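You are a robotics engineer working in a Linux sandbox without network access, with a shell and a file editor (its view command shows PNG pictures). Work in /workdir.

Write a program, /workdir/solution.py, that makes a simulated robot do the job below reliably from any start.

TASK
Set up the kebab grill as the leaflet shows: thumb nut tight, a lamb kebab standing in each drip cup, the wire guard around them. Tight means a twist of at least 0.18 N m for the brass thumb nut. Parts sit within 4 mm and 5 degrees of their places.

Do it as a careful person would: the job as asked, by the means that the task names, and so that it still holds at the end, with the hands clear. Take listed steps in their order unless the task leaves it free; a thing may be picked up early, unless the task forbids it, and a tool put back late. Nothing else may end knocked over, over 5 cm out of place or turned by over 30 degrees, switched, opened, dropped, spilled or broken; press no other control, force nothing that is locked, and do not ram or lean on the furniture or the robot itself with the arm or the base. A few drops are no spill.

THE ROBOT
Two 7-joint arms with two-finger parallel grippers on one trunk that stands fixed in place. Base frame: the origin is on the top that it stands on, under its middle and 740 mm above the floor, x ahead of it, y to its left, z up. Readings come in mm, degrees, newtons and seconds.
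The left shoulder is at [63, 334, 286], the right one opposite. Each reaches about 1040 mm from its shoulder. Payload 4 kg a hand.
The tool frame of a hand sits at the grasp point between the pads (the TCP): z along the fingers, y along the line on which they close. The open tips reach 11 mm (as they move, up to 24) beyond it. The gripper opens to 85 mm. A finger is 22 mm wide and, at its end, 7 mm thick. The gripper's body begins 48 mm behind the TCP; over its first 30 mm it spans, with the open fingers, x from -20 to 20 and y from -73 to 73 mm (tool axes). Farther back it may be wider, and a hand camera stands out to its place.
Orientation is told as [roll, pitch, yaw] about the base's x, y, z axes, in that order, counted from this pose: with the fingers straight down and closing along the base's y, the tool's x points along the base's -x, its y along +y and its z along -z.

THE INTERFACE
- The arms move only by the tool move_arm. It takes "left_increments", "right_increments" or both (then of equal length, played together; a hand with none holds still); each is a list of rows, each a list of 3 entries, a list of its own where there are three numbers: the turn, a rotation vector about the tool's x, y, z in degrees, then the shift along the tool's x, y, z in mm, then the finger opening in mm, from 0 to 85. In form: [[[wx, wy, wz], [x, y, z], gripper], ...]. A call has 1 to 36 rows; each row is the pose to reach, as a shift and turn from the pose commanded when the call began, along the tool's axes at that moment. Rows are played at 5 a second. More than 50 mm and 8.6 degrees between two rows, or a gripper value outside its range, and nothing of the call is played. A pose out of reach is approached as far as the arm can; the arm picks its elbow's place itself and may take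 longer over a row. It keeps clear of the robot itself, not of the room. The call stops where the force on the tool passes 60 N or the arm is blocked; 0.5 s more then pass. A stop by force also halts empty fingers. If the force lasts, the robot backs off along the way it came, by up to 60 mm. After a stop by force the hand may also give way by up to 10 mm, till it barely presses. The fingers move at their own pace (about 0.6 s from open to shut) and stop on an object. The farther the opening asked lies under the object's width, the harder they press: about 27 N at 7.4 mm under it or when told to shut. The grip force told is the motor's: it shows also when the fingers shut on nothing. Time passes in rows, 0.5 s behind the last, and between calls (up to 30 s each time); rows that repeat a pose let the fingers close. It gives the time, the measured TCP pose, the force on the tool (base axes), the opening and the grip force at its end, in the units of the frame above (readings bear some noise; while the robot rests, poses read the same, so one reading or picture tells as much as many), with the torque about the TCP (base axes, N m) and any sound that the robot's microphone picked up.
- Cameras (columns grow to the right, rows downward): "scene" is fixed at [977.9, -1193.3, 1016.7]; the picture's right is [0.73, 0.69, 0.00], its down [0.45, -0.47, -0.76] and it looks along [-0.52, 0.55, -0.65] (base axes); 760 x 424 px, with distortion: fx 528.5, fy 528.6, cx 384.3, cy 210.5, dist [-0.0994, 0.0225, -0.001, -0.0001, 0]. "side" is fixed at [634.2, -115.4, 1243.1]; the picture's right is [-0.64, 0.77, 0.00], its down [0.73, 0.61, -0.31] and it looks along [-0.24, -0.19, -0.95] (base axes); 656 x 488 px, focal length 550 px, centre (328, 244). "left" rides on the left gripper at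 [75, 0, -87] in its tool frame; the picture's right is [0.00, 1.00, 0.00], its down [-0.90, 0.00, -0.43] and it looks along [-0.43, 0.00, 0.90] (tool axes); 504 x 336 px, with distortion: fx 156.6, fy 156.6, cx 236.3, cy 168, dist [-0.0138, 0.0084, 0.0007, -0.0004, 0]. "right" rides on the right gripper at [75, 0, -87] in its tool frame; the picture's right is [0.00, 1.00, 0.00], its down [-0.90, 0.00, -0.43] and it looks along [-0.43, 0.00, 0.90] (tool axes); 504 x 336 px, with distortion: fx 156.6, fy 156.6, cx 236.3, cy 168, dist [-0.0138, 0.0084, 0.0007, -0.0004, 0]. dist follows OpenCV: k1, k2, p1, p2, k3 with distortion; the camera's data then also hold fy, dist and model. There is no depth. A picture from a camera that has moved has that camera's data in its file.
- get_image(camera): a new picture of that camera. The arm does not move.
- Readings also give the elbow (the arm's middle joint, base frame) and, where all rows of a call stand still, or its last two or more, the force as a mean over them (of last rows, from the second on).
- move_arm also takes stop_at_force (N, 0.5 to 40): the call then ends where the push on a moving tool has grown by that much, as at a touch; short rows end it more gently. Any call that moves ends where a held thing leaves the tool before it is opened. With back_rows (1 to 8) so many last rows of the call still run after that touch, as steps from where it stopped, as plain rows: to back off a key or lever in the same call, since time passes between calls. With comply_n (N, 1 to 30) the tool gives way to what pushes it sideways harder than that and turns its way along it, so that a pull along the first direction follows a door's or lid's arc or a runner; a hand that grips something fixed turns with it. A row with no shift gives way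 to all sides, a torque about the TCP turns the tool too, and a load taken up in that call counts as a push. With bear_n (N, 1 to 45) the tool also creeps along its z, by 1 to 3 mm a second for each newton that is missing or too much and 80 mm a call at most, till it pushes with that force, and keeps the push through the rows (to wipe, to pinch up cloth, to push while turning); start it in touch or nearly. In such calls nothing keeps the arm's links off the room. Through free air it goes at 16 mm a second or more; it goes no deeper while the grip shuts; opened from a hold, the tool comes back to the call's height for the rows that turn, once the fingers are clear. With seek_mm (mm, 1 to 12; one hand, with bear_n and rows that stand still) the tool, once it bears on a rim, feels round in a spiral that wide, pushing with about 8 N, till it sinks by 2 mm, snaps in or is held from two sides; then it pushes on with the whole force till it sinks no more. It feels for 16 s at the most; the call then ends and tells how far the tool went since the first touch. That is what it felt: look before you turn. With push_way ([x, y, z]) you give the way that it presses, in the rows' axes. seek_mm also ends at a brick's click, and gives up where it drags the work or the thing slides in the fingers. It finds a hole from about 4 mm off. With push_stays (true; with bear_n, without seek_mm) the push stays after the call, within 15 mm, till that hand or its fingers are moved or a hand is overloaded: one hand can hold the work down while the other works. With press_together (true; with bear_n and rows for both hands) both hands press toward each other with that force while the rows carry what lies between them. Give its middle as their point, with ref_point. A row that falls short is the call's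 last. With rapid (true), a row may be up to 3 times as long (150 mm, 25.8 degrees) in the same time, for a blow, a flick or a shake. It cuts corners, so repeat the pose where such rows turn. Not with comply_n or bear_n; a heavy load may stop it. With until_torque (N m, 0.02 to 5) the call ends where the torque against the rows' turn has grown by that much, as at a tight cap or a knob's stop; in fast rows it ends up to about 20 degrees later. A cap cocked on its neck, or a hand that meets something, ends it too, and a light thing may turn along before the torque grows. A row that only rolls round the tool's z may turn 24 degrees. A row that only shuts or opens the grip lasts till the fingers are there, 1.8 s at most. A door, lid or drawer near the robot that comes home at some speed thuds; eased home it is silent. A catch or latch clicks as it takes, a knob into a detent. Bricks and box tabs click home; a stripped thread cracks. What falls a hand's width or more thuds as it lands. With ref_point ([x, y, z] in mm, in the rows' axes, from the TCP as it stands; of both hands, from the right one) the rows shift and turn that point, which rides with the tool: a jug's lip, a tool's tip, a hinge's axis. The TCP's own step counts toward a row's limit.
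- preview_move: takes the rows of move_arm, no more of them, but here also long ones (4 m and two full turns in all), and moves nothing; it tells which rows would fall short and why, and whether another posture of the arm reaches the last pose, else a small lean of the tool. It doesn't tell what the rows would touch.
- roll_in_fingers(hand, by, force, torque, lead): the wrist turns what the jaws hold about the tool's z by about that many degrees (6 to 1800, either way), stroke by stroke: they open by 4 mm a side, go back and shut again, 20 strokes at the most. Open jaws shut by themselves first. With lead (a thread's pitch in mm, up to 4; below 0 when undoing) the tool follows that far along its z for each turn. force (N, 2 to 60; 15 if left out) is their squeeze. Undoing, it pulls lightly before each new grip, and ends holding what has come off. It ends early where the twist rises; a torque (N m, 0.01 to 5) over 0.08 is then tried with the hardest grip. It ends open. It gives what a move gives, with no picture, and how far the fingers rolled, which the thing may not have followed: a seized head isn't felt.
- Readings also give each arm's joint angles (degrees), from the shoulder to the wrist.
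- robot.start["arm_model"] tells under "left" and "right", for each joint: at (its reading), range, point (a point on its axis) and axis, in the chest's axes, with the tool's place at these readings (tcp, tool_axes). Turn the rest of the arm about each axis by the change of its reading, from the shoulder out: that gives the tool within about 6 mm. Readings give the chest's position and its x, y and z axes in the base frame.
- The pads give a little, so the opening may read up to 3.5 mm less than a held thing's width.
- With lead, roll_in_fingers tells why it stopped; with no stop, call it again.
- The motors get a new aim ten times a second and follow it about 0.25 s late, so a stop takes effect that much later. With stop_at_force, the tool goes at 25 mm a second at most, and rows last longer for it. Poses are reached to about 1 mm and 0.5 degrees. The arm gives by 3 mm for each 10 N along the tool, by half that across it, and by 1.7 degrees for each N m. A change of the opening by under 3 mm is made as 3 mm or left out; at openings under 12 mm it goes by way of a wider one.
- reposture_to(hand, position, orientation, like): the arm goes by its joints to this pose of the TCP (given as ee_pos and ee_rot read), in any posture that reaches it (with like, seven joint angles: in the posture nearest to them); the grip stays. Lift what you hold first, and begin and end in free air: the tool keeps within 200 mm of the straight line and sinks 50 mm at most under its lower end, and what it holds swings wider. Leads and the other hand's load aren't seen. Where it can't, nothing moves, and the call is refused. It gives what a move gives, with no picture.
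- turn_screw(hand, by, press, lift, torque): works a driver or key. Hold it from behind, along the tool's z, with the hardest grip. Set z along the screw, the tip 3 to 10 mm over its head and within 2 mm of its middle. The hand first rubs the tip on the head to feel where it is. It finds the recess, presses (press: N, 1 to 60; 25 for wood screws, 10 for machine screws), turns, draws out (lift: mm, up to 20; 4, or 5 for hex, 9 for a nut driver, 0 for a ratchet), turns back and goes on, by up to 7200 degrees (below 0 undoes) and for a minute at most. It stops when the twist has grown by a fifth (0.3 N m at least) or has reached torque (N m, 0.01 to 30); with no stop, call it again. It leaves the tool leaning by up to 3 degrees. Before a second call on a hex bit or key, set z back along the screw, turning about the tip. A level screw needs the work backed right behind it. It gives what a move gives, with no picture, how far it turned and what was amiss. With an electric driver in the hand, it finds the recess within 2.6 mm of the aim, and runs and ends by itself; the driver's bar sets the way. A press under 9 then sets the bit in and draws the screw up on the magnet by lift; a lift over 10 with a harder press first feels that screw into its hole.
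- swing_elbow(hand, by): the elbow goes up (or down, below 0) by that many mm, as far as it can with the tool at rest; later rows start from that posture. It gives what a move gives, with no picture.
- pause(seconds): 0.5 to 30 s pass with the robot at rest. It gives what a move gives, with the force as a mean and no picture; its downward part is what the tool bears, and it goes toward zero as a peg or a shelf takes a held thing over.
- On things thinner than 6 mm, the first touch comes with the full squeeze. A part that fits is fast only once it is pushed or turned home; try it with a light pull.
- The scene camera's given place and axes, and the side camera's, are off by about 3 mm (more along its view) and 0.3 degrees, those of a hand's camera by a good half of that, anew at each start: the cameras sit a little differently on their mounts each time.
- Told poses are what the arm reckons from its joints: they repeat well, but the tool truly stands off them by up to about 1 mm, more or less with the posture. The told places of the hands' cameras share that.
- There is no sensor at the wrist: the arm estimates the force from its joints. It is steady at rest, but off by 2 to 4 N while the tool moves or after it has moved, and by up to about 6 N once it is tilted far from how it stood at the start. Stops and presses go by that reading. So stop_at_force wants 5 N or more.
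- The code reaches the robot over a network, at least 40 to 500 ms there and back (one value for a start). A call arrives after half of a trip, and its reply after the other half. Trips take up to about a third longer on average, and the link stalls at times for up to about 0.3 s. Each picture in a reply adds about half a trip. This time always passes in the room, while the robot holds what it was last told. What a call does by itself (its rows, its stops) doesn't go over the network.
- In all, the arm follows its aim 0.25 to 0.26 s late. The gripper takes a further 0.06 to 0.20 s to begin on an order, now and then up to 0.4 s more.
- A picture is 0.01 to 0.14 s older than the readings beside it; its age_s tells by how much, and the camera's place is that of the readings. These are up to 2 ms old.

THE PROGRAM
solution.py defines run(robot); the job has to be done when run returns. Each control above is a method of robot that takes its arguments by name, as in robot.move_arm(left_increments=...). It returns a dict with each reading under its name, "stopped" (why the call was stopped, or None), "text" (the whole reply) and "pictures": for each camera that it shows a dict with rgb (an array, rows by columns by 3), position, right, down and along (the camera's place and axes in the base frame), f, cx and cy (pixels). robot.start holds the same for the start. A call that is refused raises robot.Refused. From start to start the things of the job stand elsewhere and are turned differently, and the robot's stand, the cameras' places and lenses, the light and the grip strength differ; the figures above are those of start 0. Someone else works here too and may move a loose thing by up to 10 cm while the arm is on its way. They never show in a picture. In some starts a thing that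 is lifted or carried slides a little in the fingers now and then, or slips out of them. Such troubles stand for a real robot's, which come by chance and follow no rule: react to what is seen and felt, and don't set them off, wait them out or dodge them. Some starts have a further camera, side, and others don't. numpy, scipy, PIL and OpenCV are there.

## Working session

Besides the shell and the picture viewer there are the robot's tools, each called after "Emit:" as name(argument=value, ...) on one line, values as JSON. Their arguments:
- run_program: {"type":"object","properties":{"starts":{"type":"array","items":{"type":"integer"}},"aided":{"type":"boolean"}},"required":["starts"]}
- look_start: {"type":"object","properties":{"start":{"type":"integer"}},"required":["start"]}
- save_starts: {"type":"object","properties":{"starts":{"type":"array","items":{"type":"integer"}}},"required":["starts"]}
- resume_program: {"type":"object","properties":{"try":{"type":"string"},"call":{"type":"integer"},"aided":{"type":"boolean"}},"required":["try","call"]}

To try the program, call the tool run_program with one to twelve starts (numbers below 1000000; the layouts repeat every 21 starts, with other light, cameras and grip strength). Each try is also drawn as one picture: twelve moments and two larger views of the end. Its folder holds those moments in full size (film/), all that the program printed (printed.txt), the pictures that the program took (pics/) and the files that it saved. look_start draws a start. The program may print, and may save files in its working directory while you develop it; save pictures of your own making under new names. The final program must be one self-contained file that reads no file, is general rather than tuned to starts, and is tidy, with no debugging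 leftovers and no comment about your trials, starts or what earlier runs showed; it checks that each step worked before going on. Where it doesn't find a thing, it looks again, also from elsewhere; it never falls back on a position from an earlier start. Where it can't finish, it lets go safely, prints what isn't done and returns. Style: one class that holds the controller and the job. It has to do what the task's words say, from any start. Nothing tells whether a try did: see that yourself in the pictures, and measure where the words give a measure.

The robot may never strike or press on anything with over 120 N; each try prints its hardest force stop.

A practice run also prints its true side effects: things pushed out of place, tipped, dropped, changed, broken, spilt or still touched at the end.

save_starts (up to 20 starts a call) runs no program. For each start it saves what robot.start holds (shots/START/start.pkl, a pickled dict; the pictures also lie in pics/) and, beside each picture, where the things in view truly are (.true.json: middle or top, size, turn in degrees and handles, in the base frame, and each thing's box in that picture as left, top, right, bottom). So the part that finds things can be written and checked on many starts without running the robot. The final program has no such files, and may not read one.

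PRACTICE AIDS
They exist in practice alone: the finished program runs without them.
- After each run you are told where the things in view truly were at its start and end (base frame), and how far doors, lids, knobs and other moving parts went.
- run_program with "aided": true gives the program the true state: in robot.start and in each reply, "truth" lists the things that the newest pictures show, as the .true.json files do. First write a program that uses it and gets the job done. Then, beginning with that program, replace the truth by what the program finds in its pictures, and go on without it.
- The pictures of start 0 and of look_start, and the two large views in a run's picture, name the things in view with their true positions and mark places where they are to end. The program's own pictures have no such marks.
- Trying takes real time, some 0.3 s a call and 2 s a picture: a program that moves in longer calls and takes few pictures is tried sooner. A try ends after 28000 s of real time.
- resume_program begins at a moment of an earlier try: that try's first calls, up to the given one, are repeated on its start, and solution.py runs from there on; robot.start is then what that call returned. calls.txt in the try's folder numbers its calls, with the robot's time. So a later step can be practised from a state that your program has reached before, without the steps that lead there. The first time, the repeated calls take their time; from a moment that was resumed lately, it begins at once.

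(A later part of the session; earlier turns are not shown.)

```bash
cd /workdir; cat dev/src/2_plan.py; cat dev/trace.py dev/build.py
```

```text
    # ---------------------------------------------------------------- planning grips

    def part_posts(self, part):
        foot, axis = part.pose[:3, 3], part.pose[:3, 2]
        lean = np.hypot(*axis[:2])
        posts = []
        for radius, low, high in SHAPES[part.kind]:
            count = int(lean * (high - low) / 10) + 1
            for along in low + (np.arange(count) + .5) * (high - low) / count:
                x, y, z = foot + along * axis
                half = (high - low) / count / 2
                posts.append((x, y, radius + half * lean / 2, -1., z + half * abs(axis[2]) + radius * lean))
        if part.kind == 'guard':
            posts += [(*(foot + side * 104 * part.pose[:3, 0])[:2], 19., -1., foot[2] + 148) for side in (-1, 1)]
        return posts

    def posts(self, hand, skip=None, moving=False):
        """Everything that stands about, as upright cylinders (x, y, radius, from, to)."""
        posts = self.robot_posts(hand, moving) + self.unknown
        if self.grill is not None:
            x, y = self.grill[:2]
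            posts += [(x, y, BASE_RADIUS, -1., PLATE_Z - 6), (x, y, 8.5, -1., 178.), (x, y, 3., -1., STUD_Z)]
            posts += [(*seat[:2], 21., -1., SEAT_Z) for seat in self.seats(self.grill, self.front)]
        for part in self.parts:
            if part is not skip and not any(part is load for load in self.load.values()):
                posts += self.part_posts(part)
        return posts

    @classmethod
    def seats(cls, grill, front):
        return grill[..., None, :] + SEAT_CIRCLE * cls.flat(np.add.outer(front, np.arange(SEATS) * 360 / SEATS))

    def floor(self, points, grow=0.):
        """The height of the top under the given points, or of the board, the rack or the plate on it."""
        height = np.zeros(points.shape[:-1])
        for slab, half, top in ((self.board, BOARD_HALF, BOARD_Z), (self.rack, RACK_HALF, RACK_Z)):
            if slab is not None:
                x, y, _ = np.moveaxis((points - slab[:3, 3]) @ slab[:3, :3], -1, 0)
                height = np.where((abs(x) < half[0] + grow) & (abs(y) < half[1] + grow), top, height)
        if self.grill is not None:
            x, y, _ = np.moveaxis(points - self.grill, -1, 0)
            height = np.where(np.hypot(x, y) < PLATE_RADIUS + grow, PLATE_Z, height)
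        return height

    def sunk(self, poses, points, grow=0.):
        """For each pose, how deep the lowest of the points is under the floor."""
        body = self.apply(poses, points)
        return (self.floor(body, grow) - body[..., 2]).max(axis=-1)

    def grip_frame(self, kind, tilt, rise=0.):
        """The tool in a part's frame, the camera toward x, leaning by `tilt`."""
        grip, angle = GRIPS[kind], np.radians(max(abs(tilt), .01))
        middle, slope = (grip.length - rise) / 2, np.tan(angle)
        corner = -(max(-middle / slope, middle * slope - 2 * PAD_HALF / np.cos(angle)) + middle * slope) / 2
        tip = [np.copysign(1, tilt) * (corner - PAD_HALF * np.cos(angle)), 0., grip.low + rise + PAD_HALF * np.sin(angle)]
        axes = self.facing(0., tilt)
        return self.frame(tip - self.tip_reach(grip.width) * axes[:, 2], axes)

    def alike(self, kind, pose):
        """The poses at which a part looks the same as at `pose`."""
        poses = pose @ self.frame(axes=self.spin(np.arange(0., 360., 180. if kind == 'guard' else 10.)))
        if kind == 'tube' and pose[2, 2] < .5:
            return np.r_[poses, poses @ self.frame(130 * UP, self.turn([180., 0., 0.]))]
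        return poses

    def usual_grips(self, kind):
        """The ways to hold an upright part; the guard is held by its top wire, between two kebabs."""
        usual = GRIPS[kind]
        if kind == 'guard':
            frames = [(0., self.frame(GUARD_RADIUS * self.flat(angle) + 156.5 * UP, self.facing(angle + side)))
                      for angle in (np.arange(SEATS) + .5) * 360 / SEATS - 90 for side in (-90, 90)
                      if abs(self.wrap(angle, 180.)) > 25]
        else:
            frames = [(.08 * abs(abs(tilt) - abs(usual.tilts[0])) + rise + (tilt < 0), self.grip_frame(kind, tilt, rise))
                      for tilt in usual.tilts for rise in (0., 2.5)]
        return [Item(cost=cost, local=local, gap=usual.gap, width=usual.width, shut=usual.shut, pivot=usual.low, odd=False)
                for cost, local in frames]

    def odd_grips(self, part, zones, cramped=False):
        """For each of the zones of a part as it lies, and each tilt of the tool, the grip with the longest contact.
        In a cramped spot the fingers open less, and the hand leans sideways."""
        solid, poses = [(0., 0., *drum) for drum in SHAPES[part.kind]], self.alike(part.kind, part.pose)[:36]
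        rolls, more = ([-2, 0, 2, 16, 18, 20], 10.) if cramped else ([0, 18], 18.)
        poses = poses[(abs(poses[:, 2, 1]).argmin() + np.array(rolls)) % 36]
        sides, depths = (grid.ravel() for grid in np.meshgrid(np.linspace(-9., 9., 9), [1.5, 3., 4.5, 6.5, 10., 15.]))
        grips = {}
        for low, high, width in zones:
            tip, pivot, meat = self.tip_reach(width), (low + high) / 2, part.kind == 'kebab' and width > 20
            floor = self.floor(self.apply(part.pose, pivot * UP[None]), -3.)[0] + 1.5
            shut, spread = (np.vstack([self.box_points(box, 8.) for box in self.finger_boxes(gap)]) for gap in (width + 4, width + more))
            touched = np.stack(np.meshgrid([-2., 0., 2.], [0.], np.arange(low + .5, high)), -1).reshape(-1, 3)
            for pose, tilt in itertools.product(poses, np.arange(-180., 180., 15. if meat else 7.5)):
                axes = self.facing(0., tilt)
                if pose[2, :3] @ axes[:, 2] > -.3:
                    continue
                frames = self.frame(pivot * UP - np.c_[sides, 0 * sides, tip - depths] @ axes.T, axes)
                x, _, z = np.moveaxis(self.apply(np.linalg.inv(frames), touched), -1, 0)
                contact = ((abs(x) < PAD_HALF - 1) & (z < tip - 1) & (z > tip - 36)).sum(axis=1) / 3
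                costs = .5 * np.maximum(10 - contact, 0) + 3 * (1 - contact / (high - low)) + .05 * abs(sides) + .05 * abs(depths - 6)
                for index in np.argsort(costs):
                    way = self.shifted(frames[index], np.multiply.outer([0., 12., 24.], pose[2, :3]))
                    fingers = np.vstack([self.apply(way[0], shut), *self.apply(way, spread)])
                    if contact[index] > 3 and self.apply(pose, fingers)[:, 2].min() > floor and self.distance(fingers[None], solid) > 1:
                        grips[low, tilt, index] = Item(
                            cost=costs[index] + meat * (10 + abs(pivot - 90) / 15), local=frames[index], gap=width + more, width=width,
                            shut=None if meat else max(GRIPS[part.kind].shut, width - 6.5), pivot=pivot, tilt=tilt, odd=True)
                        break
        return list(grips.values())

    def onward_grips(self, part):
        """The grips with which a part can go straight to its place. A kebab's tip has to be in the camera's sight."""
        if part.kind == 'kebab' and not self.stands('kebab', part.pose):
            return [Item(**dict(vars(grip), cost=grip.cost + .3 * max(abs(grip.tilt) - 45, 0) + 6 * (grip.tilt < 0)))
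                    for grip in self.odd_grips(part, ZONES['kebab'][:1]) if -50 < grip.tilt < 65]
        return self.usual_grips(part.kind) if part.pose[2, 2] > .5 else []

    def rate(self, hand, poses, lifts, points, posts):
        """How well the tool can come straight down to each pose; under 0 it can't."""
        way = self.shifted(poses[:, None], np.multiply.outer(lifts, UP))
        slack = self.posture(hand, way).slack.min(axis=1)
        score = np.where(slack < 0, slack - 50, slack)
        good = np.flatnonzero(slack >= 0)
        if len(good):
            room = self.clearance(hand, way[good].reshape(-1, 4, 4), points, posts).reshape(len(good), -1).min(axis=1)
            room = np.where(self.sunk(poses[good], points, 3.) > -1., -5., room)
            score[good] = np.minimum(np.minimum(slack[good], 12.), room - 2) + .05 * (
                np.minimum(slack[good], 30.) + np.minimum(room, 30.)) * (room > 2)
        return score

    def best_pick(self, hand, part, grip):
        """The best side to take a part from, and its rating; a side that has failed is a last choice."""
        poses = self.alike(part.kind, part.pose) @ grip.local
        score = self.rate(hand, poses, [0., 20., 45., 75.], self.hand_points(grip.gap, grip.width), self.posts(hand, part))
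        score -= 8 * abs(poses[:, 2, 1]) * (score > 8)
        for miss in self.misses:
            again = (np.linalg.norm(poses[:, :3, 3] - miss[:3, 3], axis=1) < 25) & (abs(poses[:, :3, 1] @ miss[:3, 1]) > .85)
            score[again & (score > 0) & (poses[:, :3, 2] @ miss[:3, 2] > .9)] /= 10
        return score.max(), poses[score.argmax()]

    def best_put(self, hand, part, grip, goal):
        """The best side to put a part down from, and its rating. On a stopover it may fall the last bit."""
        poses, posts = goal.poses @ grip.local, np.array(self.posts(hand, part))
        points, fall = self.hand_points(grip.width + goal.spread, grip.width), 0.
        if not goal.final:
            fall = np.clip(self.sunk(poses, self.box_points([(-11, 11), (-40, 40), (0, self.tip_reach(grip.width))], 99.)) + 2, 0, 9)
            poses = self.shifted(poses, fall[:, None] * UP)
        elif part.kind != 'guard':
            under = (np.hypot(*(posts[:, :2] - goal.pose[:2, 3]).T) < 5) & (posts[:, 2] > 15)
            posts[under, 4] = np.minimum(posts[under, 4], goal.pose[2, 3] - 12)
        score = self.rate(hand, poses, np.linspace(0., goal.drop, 4), points, posts) * (1 - fall / 30)
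        return score.max(), poses[score.argmax()]

    def plan(self, part, grips, goals, hands=HANDS):
        """The best hand, grip and two tool poses that take a part to one of the goals, or None."""
        best = None
        for grip, hand in itertools.product(sorted(grips, key=lambda grip: grip.cost), hands):
            take = None
            for goal in goals:
                if best is not None and best.score > min(15., 1.1 * (take or 15.) + 1.5) - grip.cost - goal.cost:
                    continue
                take, pick = self.best_pick(hand, part, grip) if take is None else (take, pick)
                if take < 0:
                    break
                leave, put = self.best_put(hand, part, grip, goal)
                score = min(take, leave) + .1 * max(take, leave) - grip.cost - goal.cost
                if leave >= 0 and (best is None or score > best.score):
                    best = Item(score=score, part=part, hand=hand, grip=grip, goal=goal, pick=pick, put=put, grips=grips)
        return best

    def goal(self, kind, seat=None, cost=0.):
        """The place of a part on the grill."""
        place = PLACES[kind]
        foot = self.grill if seat is None else self.seats(self.grill, self.front)[seat]
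        if kind == 'kebab':
            foot = self.cups[seat].pose[:3, 3] * [1, 1, 0]
        pose = self.frame(foot + place.z * UP, self.spin(self.front + 90))
        return Item(pose=pose, poses=pose[None] if kind == 'guard' else self.alike(kind, pose), drop=place.drop,
                    entry=place.entry, spread=12., seat=seat, cost=cost, final=True)

    def goals(self, kind):
        """The free places for a kind of part; of the seats, those nearest to a shoulder come first."""
        if kind not in ('cup', 'kebab'):
            return [self.goal(kind)]
        seats, taken = self.seats(self.grill, self.front), [part.seat for part in self.parts if part.placed and part.kind == kind]
        order = np.argsort(np.min([np.linalg.norm(seats - spot, axis=1) for spot in self.shoulder.values()], axis=0))
        return [self.goal(kind, seat, 2. * rank) for rank, seat in enumerate(seat for seat in order if seat not in taken)]

    def resting(self, kind, spots, headings, tilt):
        """Poses of a part that rests on the floor with its middle over the spots, tilted toward the headings."""
        axes = self.spin(headings) @ self.turn([0., tilt, 0.])
        poses = self.frame(spots - SHAPES[kind][-1][2] / 2 * axes[..., 2], axes)
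        return self.shifted(poses, self.sunk(poses, self.part_points(kind))[..., None] * UP)

    def free_poses(self, part):
        """Poses on free level spots, upright or for a kebab lying; first those near, on the board and off the edge."""
        back, right, left = self.area
        spots = self.grid((back + 40, right + 40), (self.grill[0] + 150, left - 40), 50.).reshape(-1, 1, 3)
        costs = (np.linalg.norm(spots - (self.middle(part) + self.grill) / 2, axis=-1) - 100 * (self.floor(spots) == BOARD_Z)
                 + 2 * np.maximum(spots[..., 0] - self.grill[0] - 70, 0))
        headings, tilt = (np.arange(0., 360., 45.), 90.) if part.kind == 'kebab' else (np.zeros(1), 0.)
        poses = self.resting(part.kind, spots[costs.ravel().argsort()], headings, tilt).reshape(-1, 4, 4)
        body = self.apply(poses, self.part_points(part.kind))
        level = np.ptp(np.c_[self.floor(body, 15.), self.floor(body, -15.)], axis=1) == 0
        return poses[level & (self.distance(body, self.posts(HANDS[0], part)) > 35) & (self.floor(body).max(axis=1) <= BOARD_Z)]

    def stopovers(self, part, goals):
        """A few free spots from which a hand can take the part on to one of the goals."""
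        start, stops, grips = part.pose, [], None
        for part.pose in self.free_poses(part)[:80]:
            if all(np.linalg.norm(stop.pose[:3, 3] - part.pose[:3, 3]) > 80 for stop in stops) and len(stops) < 7:
                grips = grips or self.onward_grips(part)
                plan = self.plan(part, grips, goals)
                if plan and plan.score > 2:
                    stops.append(Item(pose=part.pose, spot=self.middle(part) * [1, 1, 0], cost=4 + len(stops) / 2 - plan.score / 4))
        part.pose = start
        return stops

    def relay(self, part, goals):
        """A plan that sets a part down in the open and more upright, so that another grip can take it on."""
        kind, stops, headings = part.kind, self.stopovers(part, goals), np.arange(0., 360., 10.)
        self.tried.append(self.middle(part))
        for cramped in (False, True):
            grips = self.odd_grips(part, ZONES[kind], cramped) + (self.usual_grips(kind) if part.pose[2, 2] > .5 else [])
            for tilts in RESTS[kind]:
                plan = self.plan(part, grips, [
                    Item(poses=self.alike(kind, stop.pose) if kind == 'kebab' else
                         np.concatenate([self.resting(kind, stop.spot, headings, side) for side in {tilt, -tilt}]),
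                         drop=45., spread=40. if kind == 'cup' else 20., cost=stop.cost + .12 * (tilt - tilts[0]), final=False)
                    for tilt in tilts for stop in stops if tilt < 100 or not any(np.hypot(*(stop.spot - spot)[:2]) < 40 for spot in self.tried)])
                if plan:
                    return plan
        return None

    def choose(self, kind):
        """The plan for the next part of a kind: what has fallen comes first. Failing a direct way, the part goes
        to a stopover, and failing that, a small part that is in the way does."""
        goals, plans = self.goals(kind), []
        parts = sorted(self.loose(kind), key=lambda part: not part.fallen)
        for part in parts:
            plan = self.plan(part, self.onward_grips(part), goals)
            if part.fallen and (plan is None or plan.score < -8):
                plan = self.relay(part, goals) or plan
            plans += [plan] if plan else []
            if plan and (part.fallen or plan.score > 9):
                return plan
        for part in parts:
            plans = plans or [plan for plan in [not part.fallen and self.relay(part, goals)] if plan]
        for other in self.beside(self.middle(parts[0])):
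            if other.kind != kind and other.kind in ('ring', 'cap', 'nut', 'cup'):
                plans = plans or [plan for plan in [self.relay(other, self.goals(other.kind))] if plan]
        if not plans:
            raise RuntimeError(f'no hand gets a grip on a {kind}')
        return max(plans, key=lambda plan: plan.score)


# ======== development tracing ========
def _trace():
    import pickle, time, sys
    np.set_printoptions(precision=1, suppress=True, linewidth=220)
    K = KebabGrill
    count, last = [0], [None]
    LOG = open("log.txt", "w")

    def say(s, *a):
        print(file=LOG, flush=True, *[f"[{s.now['time']:.0f}|{time.process_time():.0f}]", *a])

    def pp(p):
        return f"{p.kind}{p.pose[:3, 3]}/{np.degrees(np.arccos(np.clip(p.pose[2, 2], -1, 1))):.0f}"

    def wrap(name, after):
        old = getattr(K, name)

        def new(s, *a, **k):
            pre = {id(x): (x.pose.copy(), getattr(x, 'hold', np.eye(4)).copy()) for x in a if isinstance(x, Item) and hasattr(x, 'kind')}
            try:
                r = old(s, *a, **k)
            except Exception as e:
                if not hasattr(e, 'told'):
                    say(s, '!!', name, 'raised', repr(e)[:300])
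                    e.told = 1
                raise
            after(s, r, pre, *a, **k)
            return r
        setattr(K, name, new)

    def snap(s, camera):
        r = s.robot.get_image(camera=camera)
        count[0] += 1
        f, names = sys._getframe(1), []
        while f:
            if f.f_code.co_name not in ('new', '<listcomp>', 'look'):
                names.append(f.f_code.co_name)
                kind = f.f_locals.get('kind')
                if f.f_code.co_name == 'bring':
                    names = names[:1] + [str(kind)]
                    break
            f = f.f_back
        else:
            names = names[:1]
        state = {k: v for k, v in s.__dict__.items() if k not in ('robot', 'now')}
        now = {k: v for k, v in s.now.items() if k not in ('pictures', 'arm_model')}
        pickle.dump(dict(now, pictures=r['pictures'], truth=r.get('truth'), state=state), open(f"{count[0]:03d}_{'_'.join(names)}.pkl", 'wb'))
        v = s.view_of(r['pictures'][camera], camera)
        v.n = count[0]
        last[0] = v
        return v
    K.snap = snap

    def scores(s, p, views):
        return np.array([100 * s.shows([v], p.kind, p.pose) for v in views]).round()

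    def held(s, h):
        L = s.now
        return f"op {L[h + '_opening']} F {L[h + '_force']} stop {(L['stopped'] or '')[:90]}"

    def slab(f):
        return None if f is None else (f[:2, 3].round().tolist(), round(float(KebabGrill.bearing(f[:3, 0]))))

    wrap('find_grill', lambda s, r, pre, *a: say(s, 'grill', s.grill, round(s.front, 1)))
    wrap('calibrate', lambda s, r, pre, h, v: say(s, 'cal', h, len(v), s.mount[h][:3, 3], s.grill, round(s.front, 1)))
    wrap('fit_anyhow', lambda s, r, pre, v, k, p, keep: say(s, 'anyhow', [x.n for x in v], pp(s.part(k, *r)), 'mid', s.middle(s.part(k, *r)), '%.2f' % r[1]))
    wrap('choose', lambda s, r, pre, k: say(s, '== choose', pp(r.part), f'seat {r.goal.seat}' if r.goal.final else 'RELAY ' + pp(s.part(k, r.put @ np.linalg.inv(r.grip.local), 0)), r.hand,
                                         f'score {r.score:.1f} lean {np.degrees(np.arccos(min(1, -r.pick[2, 2]))):.0f}>{np.degrees(np.arccos(min(1, -r.put[2, 2]))):.0f}', 'ODD w%.0f' % r.grip.width if r.grip.odd else ''))
    wrap('examine', lambda s, r, pre, p, v: say(s, 'examine', [x.n for x in v], pp(p), 'moved', p.pose[:3, 3] - pre[id(p)][0][:3, 3], scores(s, p, v)))
    wrap('take', lambda s, r, pre, pl: say(s, 'take', 'ok' if r else '!! REPLAN', held(s, pl.hand)))
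    wrap('find_tip', lambda s, r, pre, h, p, t: say(s, 'tip', count[0], None if p.hole is None else p.hole - p.pose[:3, 3], 'foot moved', p.hold[:3, 3] - pre[id(p)][1][:3, 3]))
    wrap('refit_hold', lambda s, r, pre, p, v: say(s, 'hold', v.n, 'foot moved', p.hold[:3, 3] - pre[id(p)][1][:3, 3], 'turned', s.swing(pre[id(p)][1][:3, 2], p.hold[:3, 2]), round(100 * s.match(v, p.kind, (v.tool @ p.hold)[None], .7)[0])))
    wrap('track', lambda s, r, pre, v: say(s, 'track', v and v[0].n, s.grill, '%.1f went %.1f' % (s.front, r), '!! MOVED' * bool(r > 5)))
    wrap('lower', lambda s, r, pre, h, g, z, st: (r or z < 0) and say(s, 'lower', 'height %.1f' % s.height(h, g), held(s, h)[:60], '' if s.height(h, g) < PLACES[s.load[h].kind].slack else '!! HIGH'))
    wrap('feel_in', lambda s, r, pre, h: say(s, 'seek', [l for l in s.now['text'].split('\n') if 'first touch' in l], held(s, h)))
    wrap('seated', lambda s, r, pre, p: say(s, 'seated', count[0], pp(p), p.pose[:3, 3] - s.goal(p.kind, p.seat).pose[:3, 3], scores(s, p, [last[0]]), '' if r else '!! NOT SEATED'))
    wrap('tighten', lambda s, r, pre, h, p: say(s, 'tight', r, s.now[h + '_ee_pos'], s.now[h + '_joint angles']))
    wrap('follow', lambda s, r, pre, h, g: r or say(s, '!! no way', h, s.aim[h][:3, 3], g[:3, 3]))
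    wrap('still_there', lambda s, r, pre, p, v: r or say(s, '-- gone', pp(p), scores(s, p, v)))
    wrap('survey', lambda s, r, pre: say(s, 'parts', slab(s.board), slab(s.rack), ' '.join(f'{pp(p)}:{p.score:.2f}' for p in s.parts)))
    wrap('search', lambda s, r, pre, p: say(s, '-- search', p, count[0], 'fallen', [pp(p) for p in s.parts if p.fallen and not p.placed], 'missing', [k for k in PLACES if s.missing(k)]))
    for name in ('unload', 'set_down'):
        wrap(name, lambda s, r, pre, *a, name=name: say(s, '--', name, count[0], s.doubt and pp(s.doubt)))
    wrap('bring', lambda *a: None)
    wrap('run', lambda s, r, pre: say(s, 'END', ' '.join(f'{k}:{s.wanted(k)}' for k in PLACES)))


_trace()
import glob,sys
s=''.join(open(f).read() for f in sorted(glob.glob('/workdir/dev/src/*.py')))
open('/workdir/dev/grill.py','w').write(s)
open('/workdir/solution.py','w').write(s+('' if 'final' in sys.argv else open('/workdir/dev/trace.py').read()))
```

```bash
cd /workdir; cat dev/src/3_vision.py dev/src/4_find.py dev/src/5_zfallen.py
```

```text
    # ---------------------------------------------------------------- pictures

    def view_of(self, picture, camera):
        """A picture with its lens, its place and, for a hand's camera, the tool's pose."""
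        axes = np.array([picture['right'], picture['down'], picture['along']], float).T
        left, _, right = np.linalg.svd(axes)
        view = Item(camera=camera, rgb=np.asarray(picture['rgb'], np.float32),
                    told=self.frame(picture['position'], left @ right),
                    focal=np.array([picture['f'], picture.get('fy', picture['f'])]),
                    centre=np.array([picture['cx'], picture['cy']]) - .5,
                    dist=np.array(picture.get('dist', [0.] * 5), float))
        view.pose = view.told @ self.mount.get(camera, np.eye(4))
        if camera in HANDS:
            view.tool, view.gap = self.pose(camera), self.now[camera + '_opening']
        return view

    @staticmethod
    def lens(view, local):
        """Pixels of points given in the camera's frame; those out of its field land far outside."""
        depth = np.maximum(local[..., 2], 1e-3)
        x, y = np.clip(local[..., 0] / depth, -2.5, 2.5), np.clip(local[..., 1] / depth, -2.5, 2.5)
        k1, k2, p1, p2, k3 = view.dist
        square = x * x + y * y
        scale = 1 + square * (k1 + square * (k2 + square * k3))
        bent = np.stack([x * scale + 2 * p1 * x * y + p2 * (square + 2 * x * x),
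                         y * scale + 2 * p2 * x * y + p1 * (square + 2 * y * y)], -1)
        field = 1.3 * np.sum((np.array(view.rgb.shape[1::-1]) / 2 / view.focal) ** 2)
        return np.where((square < field)[..., None], bent * view.focal + view.centre, -99.)

    @classmethod
    def project(cls, view, points):
        return cls.lens(view, (points - view.pose[:3, 3]) @ view.pose[:3, :3])

    @staticmethod
    def on_level(view, pixels, height):
        """Where the rays of the pixels meet a level plane."""
        matrix = np.diag([*view.focal, 1.])
        matrix[:2, 2] = view.centre
        plain = cv2.undistortPoints(np.asarray(pixels, float).reshape(-1, 1, 2), matrix, view.dist)[:, 0]
        rays = np.c_[plain, np.ones(len(plain))] @ view.pose[:3, :3].T
        return view.pose[:3, 3] + rays * (height - view.pose[2, 3]) / np.minimum(rays[:, 2:], -1e-3)

    @staticmethod
    def sample(image, pixels):
        """The image between its pixels; 0 outside."""
        spots = pixels.reshape(-1, 2).astype(np.float32)
        grid = np.zeros((-(-len(spots) // 512), 512, 2), np.float32)
        grid.reshape(-1, 2)[:len(spots)] = spots
        values = cv2.remap(image, grid, None, cv2.INTER_LINEAR)
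        return values.reshape((-1,) + image.shape[2:])[:len(spots)].reshape(pixels.shape[:-1] + image.shape[2:])

    @staticmethod
    def blur(image, sigma):
        return cv2.GaussianBlur(image, (0, 0), sigma)

    @staticmethod
    def climb(score, start, spread, rounds=14, count=120):
        """Maximise a function of many trial vectors at once by narrowing random trials."""
        chance = np.random.default_rng(0)
        middle, spread = np.array(start, float), np.diag(np.square(np.array(spread, float)))
        best, top = middle, -np.inf
        for _ in range(rounds):
            trials = chance.multivariate_normal(middle, spread, count, method='eigh')
            trials[0], trials[1] = middle, best
            values = score(trials)
            elite = trials[np.argsort(values)[-count // 8:]]
            best, top = elite[-1], values.max()
            spread = .3 * spread + .7 * (elite - middle).T @ (elite - middle) / len(elite)
            middle = elite.mean(axis=0)
        return best, top

    def snap(self, camera):
        return self.view_of(self.robot.get_image(camera=camera)['pictures'][camera], camera)

    def in_sight(self, view):
        """1 for the pixels that the fingers don't cover, else 0."""
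        if not hasattr(view, 'sight'):
            view.sight = np.ones(view.rgb.shape[:2], np.float32)
            if view.camera in HANDS:
                for box in self.finger_boxes(np.clip(view.gap, 0, 85)):
                    pixels = self.project(view, self.apply(view.tool, self.box_points(box, 4.)))
                    pixels = pixels[pixels[:, 0] > -99].round().astype(np.int32)
                    cv2.fillConvexPoly(view.sight, cv2.convexHull(pixels), 0.)
            view.sight = cv2.erode(view.sight, np.ones((3, 3)), borderValue=0)
        return view.sight

    def viewpoints(self, target, distance, hands, heading, slant, side):
        """Hands and poses from which their cameras look down on `target`, the best first."""
        headings, tilts, rays = (grid.ravel() for grid in np.meshgrid(
            np.arange(0., 360., 15.), [-25., -10., 5., 20., 35.], [0., 12., 22.]))
        axes = self.facing(headings, tilts)
        ray = (axes @ np.c_[-np.sin(np.radians(rays)), 0 * rays, np.cos(np.radians(rays))][..., None])[..., 0]
        poses = self.frame(target - distance * ray - axes @ CAMERA, axes)
        cost = .3 * abs(np.degrees(np.arccos(np.clip(-ray[:, 2], -1, 1))) - slant) + .1 * abs(rays - 12) + .03 * abs(tilts)
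        if heading is not None:
            cost += .15 * abs(self.wrap(headings - heading, 180.))
        if side is not None:
            cost += .15 * abs(self.wrap(self.bearing(-ray) - side))
        spots = []
        for hand in hands:
            score = self.rate(hand, self.shifted(poses, -15 * UP), [0.], self.body_points(hand), self.posts(hand))
            roll = abs(self.posture(hand, poses).roll - self.posture(hand, self.aim[hand]).roll)
            merit = score - cost - .015 * roll + 3 * (hand == self.busy)
            spots += [Item(merit=merit[index], hand=hand, pose=poses[index]) for index in np.flatnonzero(score > 0)]
        return sorted(spots, key=lambda spot: -spot.merit)

    def look(self, target, distance, hands=HANDS, heading=None, slant=0., side=None):
        """A list with a picture of `target` from a hand's camera; empty if no hand gets there.
        The camera keeps near the line of `heading`, and looks down at `slant` from `side`."""
        for spot in self.viewpoints(target, distance, hands, heading, slant, side)[:20:4]:
            if self.travel(spot.hand, spot.pose):
                return [self.snap(spot.hand)]
        return []
    # ---------------------------------------------------------------- finding the grill

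    @classmethod
    def hue(cls, view, name):
        """How much each pixel looks like the named stuff."""
        if not hasattr(view, name):
            red, green, blue = np.moveaxis(cls.blur(view.rgb, .6), -1, 0)
            if name == 'orange':
                value = np.clip((red - blue) / (red + 12) - .45, 0, .3) / .3 * (green > .25 * red) * (green < .68 * red)
            elif name == 'brass':
                value = np.minimum((red + green) / 2 - blue, 2 * (green - blue)) / (green + 40)
            elif name == 'seat':
                shine = green - .3 * red - .4 * blue
                value = np.tanh((shine - cls.blur(shine, 2.5)) / (.3 * cls.blur(green, 4.) + 5))
            elif name == 'meat':
                value = np.clip((red - green) / (red + 12) - .35, 0, .2) / .2 * (green < 1.15 * blue + 4)
            elif name == 'pale':
                value = np.tanh(2 * np.log((red + green + 20) / (np.median(red + green) + 20)) - 8 * np.maximum(blue / (red + 5) - .85, 0))
            elif name == 'black':
                value = np.clip((1.15 * np.median(red) - red) / (.5 * np.median(red)), 0, 1)
            elif name == 'green':
                value = np.clip((green - red) / (green + 12) * 4 + .3, 0, 1) * (green > blue)
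            elif name == 'steel':
                value = np.log(blue + 12)
            elif name == 'warmth':
                value = (red - blue) / (red + blue + 20)
            else:
                value = np.log(red + green + blue + 30)
            setattr(view, name, value.astype(np.float32))
        return getattr(view, name)

    def spot_grill(self, views, middle=(450., 0.), reach=(450., 1100.)):
        """The likeliest place of the base, an orange rim round a dark plate, and how well it shows."""
        grid = self.grid(np.subtract(middle[:2], reach), np.add(middle[:2], reach), 10.).reshape(-1, 1, 3)
        around = self.flat(np.arange(0., 360., 15.))
        total = np.zeros(len(grid))
        for view in views:
            orange = self.blur(self.hue(view, 'orange'), 1.)
            rim, plate, outside = (self.sample(orange, self.project(view, grid + radius * around + z * UP)).mean(axis=1)
                                   for radius, z in ((102., 36.), (42., PLATE_Z), (150., 20.)))
            total += np.maximum(rim - plate - outside, 0)
        return grid[total.argmax(), 0], total.max()

    def seat_score(self, view, seats):
        """How well a brass ring shows at each of the given seats."""
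        rings = seats[..., None, :] + SEAT_RADIUS * self.flat(np.arange(0., 360., 12.)) + SEAT_Z * UP
        return self.sample(self.hue(view, 'seat') * self.in_sight(view), self.project(view, rings)).mean(axis=-1)

    def fit_seats(self, views, spread, start=None):
        """The middle of the ring of seats, the bearing of one of them and how well they show."""
        free, start = [seat for seat in range(SEATS) if seat not in self.cups], self.grill if start is None else start
        base = np.linalg.inv(self.frame(self.grill, self.spin(self.front)))

        def score(trials):
            grills, fronts = start + trials * [1, 1, 0], self.front + trials[:, 2]
            total = -.01 * ((trials / spread) ** 2).sum(axis=1)
            for view in views:
                if free:
                    total += self.seat_score(view, self.seats(grills, fronts)[:, free]).sum(axis=1) / len(views)
                for cup in self.cups.values():
                    total += self.match(view, 'cup', self.frame(grills, self.spin(fronts)) @ base @ cup.pose, .7) / len(views)
            return total

        best, top = self.climb(score, np.zeros(3), spread, 12, 80 if spread[0] < 5 else 400)
        return start + best * [1, 1, 0], self.front + self.wrap(best[2], 360 / SEATS), top

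    def track(self, views):
        """Follow the base and what is on it, for it is light and easily moved. Returns how far it went."""
        views = [view for view in self.witnesses(views, self.grill + PLATE_Z * UP, 3) if self.sights(view, self.grill) > .2] or views[:1]
        grill, front, shows = self.fit_seats(views, [2., 2., 1.])
        if shows < 1.8:
            near = self.fit_seats(views, [12., 12., 8.])
            far = self.fit_seats(views, [12., 12., 15.], self.spot_grill(views, self.grill, 140.)[0])
            grill, front, shows = far if far[2] > max(near[2] + .5, shows + .8, 1.6) else near if near[2] > shows + .3 else (grill, front, shows)
        if shows < 1.:
            return 0.
        change = self.frame(grill, self.spin(front)) @ np.linalg.inv(self.frame(self.grill, self.spin(self.front)))
        for part in self.parts:
            part.pose = change @ part.pose if part.placed else part.pose
        went = np.linalg.norm(grill - self.grill) + abs(front - self.front)
        self.grill, self.front = grill, front
        return went

    def seen_seats(self, view, seats):
        """Each seat where the picture has it, and how well it shows."""
        fits = [self.climb(lambda trials: self.seat_score(view, np.c_[trials, 0 * trials[:, 0]]), seat[:2], [1., 1.], 7, 48)
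                for seat in seats]
        return np.array([[*best, 0.] for best, _ in fits]), np.array([top for _, top in fits])

    def calibrate(self, hand, views):
        """Find how the hand's camera sits on its mount from pictures of the seats, the wrist turned between them."""
        marks = []
        for view in views:
            seats, shows = self.seen_seats(view, self.seats(*self.fit_seats([view], [2., 2., 1.5])[:2]))
            good = shows > .7 * np.median(shows)
            marks.append((view, good, self.project(view, seats[good] + SEAT_Z * UP)))

        def misfit(guess):
            mount = self.frame(guess[:3], self.turn(guess[3:6]))
            seats = self.seats(self.grill + [*guess[6:8], 0.], self.front + guess[8]) + SEAT_Z * UP
            errors = [self.lens(view, self.apply(np.linalg.inv(view.told @ mount), seats[good])) - pixels
                      for view, good, pixels in marks]
            return np.concatenate([np.vstack(errors).ravel() / .3, guess[:3] / 1.5, guess[3:6] / .15])

        result = optimize.least_squares(misfit, np.zeros(9), loss='soft_l1')
        best = result.x
        self.mount[hand] = self.frame(best[:3], self.turn(best[3:6]))
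        self.grill, self.front = self.grill + [*best[6:8], 0.], self.front + best[8]

    # ---------------------------------------------------------------- finding what has fallen

    def outline(self, view, kind, poses, soft=0.):
        """How well the edges and the hole of a small part show at each of the poses, whichever way up it lies."""
        local = (np.linalg.inv(view.pose) @ poses).astype(np.float32)
        eye = np.linalg.inv(local)[:, None, :3, 3]
        points, steps = [], []
        for radius, low, high in SHAPES[kind]:
            rim = radius * self.flat(np.linspace(0., 360., int(6 + .8 * radius), endpoint=False)) + 0 * eye
            graze = np.degrees(np.arccos(np.minimum(radius / np.hypot(eye[..., 0], eye[..., 1]), 1.)))
            heights = np.linspace(low, high, 5)[1:-1, None] * UP
            points += [rim + low * UP, rim + high * UP]
            points += [radius * self.flat(self.bearing(eye) + side * graze) + heights for side in (-1, 1)]
            steps += 2 * [np.cross(UP, rim) * 2 * np.pi / rim.shape[1]] + 2 * [0 * (eye + heights) + (high - low) / 3 * UP]
        points, steps = (np.concatenate(rows, axis=1).astype(np.float32) for rows in (points, steps))
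        rays, shown = eye - points, True
        nearest = -np.sum((points * rays)[..., :2], -1) / (np.sum(rays[..., :2] ** 2, -1) + 1e-6)
        for radius, low, high in SHAPES[kind]:
            enter, leave = np.sort([(z - points[..., 2]) / rays[..., 2] for z in (low + .3, high - .3)], axis=0)
            passing = points + np.clip(nearest, np.maximum(enter, 0), leave)[..., None] * rays
            shown &= (leave <= 0) | (np.hypot(passing[..., 0], passing[..., 1]) > radius - .3)
        pixels = self.lens(view, self.apply(local, points))
        tangents = self.lens(view, self.apply(local, points + steps / 10)) - pixels
        weights = shown * np.linalg.norm(tangents, axis=-1)
        edges = (weights * self.along(view, pixels, tangents, soft)).sum(axis=1) / (weights.sum(axis=1) + 1e-6)
        height, inner, outer, _ = MARKS[kind].hole
        face = (eye[..., 2:] > height / 2) * height * UP
        hole, wall = (self.sample(self.hue(view, 'light'), self.lens(view, self.apply(local, radius * self.flat(np.arange(0., 360., 45.)) + face)))
                      for radius in (inner, outer))
        square = (eye[:, 0, 2] - height / 2) / np.linalg.norm(eye[:, 0], axis=1)
        share = .2 * np.clip(2 * (square if kind == 'cup' else abs(square)) - .4, 0, 1)
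        sunk = self.sunk(poses, self.part_points(kind), -3.)
        return ((edges + share * np.tanh((wall - hole) / .3).mean(axis=1)) / (1 + .8 * share)
                - .04 * np.clip(sunk - .7, 0, 10) - .01 * np.clip(-sunk - 2, 0, 10))

    def stripes(self, view, kind, poses, soft=0.):
        """How well a kebab shows from the side at each of the poses: its meat, slices, handle and steel tip."""
        foot, axis = poses[:, None, :3, 3], poses[:, None, :3, 2]
        across = np.cross(axis, view.pose[:3, 3] - foot)
        across /= np.linalg.norm(across, axis=-1, keepdims=True)

        def seen(stuff, heights, sides, bulge=0.):
            height, side = (grid.reshape(-1, 1) for grid in np.meshgrid(heights, sides))
            points = foot + height * axis + side * across + bulge * np.cross(across, axis)
            return self.sample(self.hue(view, stuff), self.project(view, points))

        tip = np.linspace(3., 27., 5)
        meat = seen('meat', np.r_[CUBES - 4, CUBES + 4], [-7., 0., 7.], 9.).mean(axis=1) - seen('meat', CUBES, [-17., 17.]).mean(axis=1) / 2
        slices = (seen('green', [59., 62.], [-6., 0., 6.], 12.) + np.clip(2 * seen('brass', [117., 120.], [-6., 0., 6.], 12.) - .4, 0, 1)).mean(axis=1) / 2
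        handle = seen('black', np.linspace(152., 176., 5), [-3., 3.]).mean(axis=1)
        steel = np.tanh((seen('steel', tip, [0., 0.]) - seen('steel', tip, [-5., 5.])) / .3).mean(axis=1)
        return (.35 * meat + .2 * slices + .1 * handle + .15 * steel + .3 * self.match(view, kind, poses, soft) * np.clip(3 * meat, 0, 1)
                - .015 * np.clip(self.sunk(poses, self.part_points(kind), -np.inf) - .7, 0, 6))

    def lying(self, kind, middles, axes):
        """Poses of a part with its middle and its axis as given."""
        return self.frame(middles - SHAPES[kind][-1][2] / 2 * axes, self.turn(self.swing(UP, axes)))

    def fit_anyhow(self, views, kind, point, keep):
        """The best pose of a part about a point, whichever way it lies, and how well it shows."""
        measure, chance = self.stripes if kind == 'kebab' else self.outline, np.random.default_rng(0)
        count = 150 if kind == 'kebab' else 40
        rises = np.linspace(1., -1., count)[:, None] * (.7 if kind == 'kebab' else 1.) + .2 * (kind == 'kebab')
        axes = (self.flat(137.5 * np.arange(count)) * np.sqrt(1 - rises ** 2) + rises * UP)[:, None]
        offsets = chance.normal(0., 4., (count, 30, 3)) + (kind == 'kebab') * chance.uniform(-45., 45., (count, 30, 1)) * axes
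        poses = self.lying(kind, point + offsets, axes + 0 * offsets)
        scores = sum(measure(view, kind, poses.reshape(-1, 4, 4), 1.5) for view in views).reshape(count, -1)
        guesses = [poses[index, scores[index].argmax()] for index in np.argsort(-scores.max(axis=1))[:keep]]
        fits = [self.refit(views, kind, guess, *((5., 7.) if kind == 'kebab' else (3., 14.)), measure) for guess in guesses]
        pose, score = max(fits, key=lambda fit: fit[1])
        flipped = self.lying(kind, pose[:3, 3] + SHAPES[kind][-1][2] / 2 * pose[:3, 2], -pose[:3, 2])
        fits = sorted([(pose, score), self.refit(views, kind, flipped, 3., 6., measure)], key=lambda fit: fit[0][2, 2])
        pose, score = max(fits, key=lambda fit: fit[1])
        if kind == 'nut' and abs(pose[2, 2]) > .85:
            pose = fits[not self.collared(views, fits[0][0])][0]
        if kind == 'kebab':
            return pose, score
        brass = self.brassy(views, kind, pose)
        return pose, score - (max(.7 - brass, 0.) / 2 if kind == 'nut' else 1.5 * max(brass - .08, 0.))

    def collared(self, views, pose):
        """Whether the faint rim of the nut's collar shows, as it does when the nut lies upside down."""
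        rim = self.apply(pose, SHAPES['nut'][0][0] * self.flat(np.arange(0., 360., 12.)))
        rims = [(view, self.project(view, rim)) for view in views]
        return np.mean([self.along(view, rim, np.roll(rim, 1, axis=0) - np.roll(rim, -1, axis=0), 0.) for view, rim in rims]) > .07

    def brassy(self, views, kind, pose):
        """The share of brass inside the outline of a supposed part; an empty seat looks much like a cup or the nut."""
        radius, low, high = max(SHAPES[kind])
        rings = np.multiply.outer([.55, .7, .85], radius * self.flat(np.arange(0., 360., 20.))).reshape(-1, 3)
        points = self.apply(pose, rings + (low + high) / 2 * UP)
        return np.mean([self.sample(self.hue(view, 'brass'), self.project(view, points)) > np.median(self.hue(view, 'brass')) + .15
                        for view in views])

    def unhidden(self, view):
        """The picture without the pixels that standing kebabs cover."""
        view = Item(**vars(view))
        view.sight = self.in_sight(view).copy()
        for part in self.parts:
            if part.kind == 'kebab' and self.stands('kebab', part.pose):
                pixels = self.project(view, self.apply(part.pose, self.box_points([(-17, 17), (-17, 17), (30, 150)], 200.)))
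                if pixels.min() > -99:
                    cv2.fillConvexPoly(view.sight, cv2.convexHull(pixels.round().astype(np.int32)), 0.)
        return view

    def suspects(self, kind, views, grid):
        """Spots where something like a missing part lies, the likeliest first."""
        views = [self.unhidden(view) for view in views]
        if kind == 'kebab':
            heights = np.array([20., 45., 70., 100.])
            scores = [self.blur(self.mosaic(views, grid + height * UP, 'meat') ** 2, 3.) for height in heights]
            return self.peaks(np.max(scores, axis=0), grid + heights[np.argmax(scores, axis=0), None] * UP, .03, 4)
        points = grid + (self.floor(grid) + (12. if kind == 'nut' else 17.))[..., None] * UP
        radius, stuff, sign = (14.5, 'brass', 1.) if kind == 'nut' else (23.5, 'warmth', -1.)
        scores = self.disc_map(views, points, radius, stuff, sign)
        for stuff, sign in ((stuff, sign), ('steel', 2.5 * (kind != 'nut'))):
            image = sign * self.mosaic(views, points, stuff)
            blobs = cv2.morphologyEx(self.blur(image, radius / 12), cv2.MORPH_TOPHAT, np.ones((int(radius * .7) | 1,) * 2))
            scores += .3 * np.tanh(blobs / (.15 if sign < 2 else 2.))
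        for part in self.parts:
            scores[np.linalg.norm((grid - self.middle(part))[..., :2], axis=-1) < 22] = 0.
        return self.peaks(scores, points, .3, 6)
```

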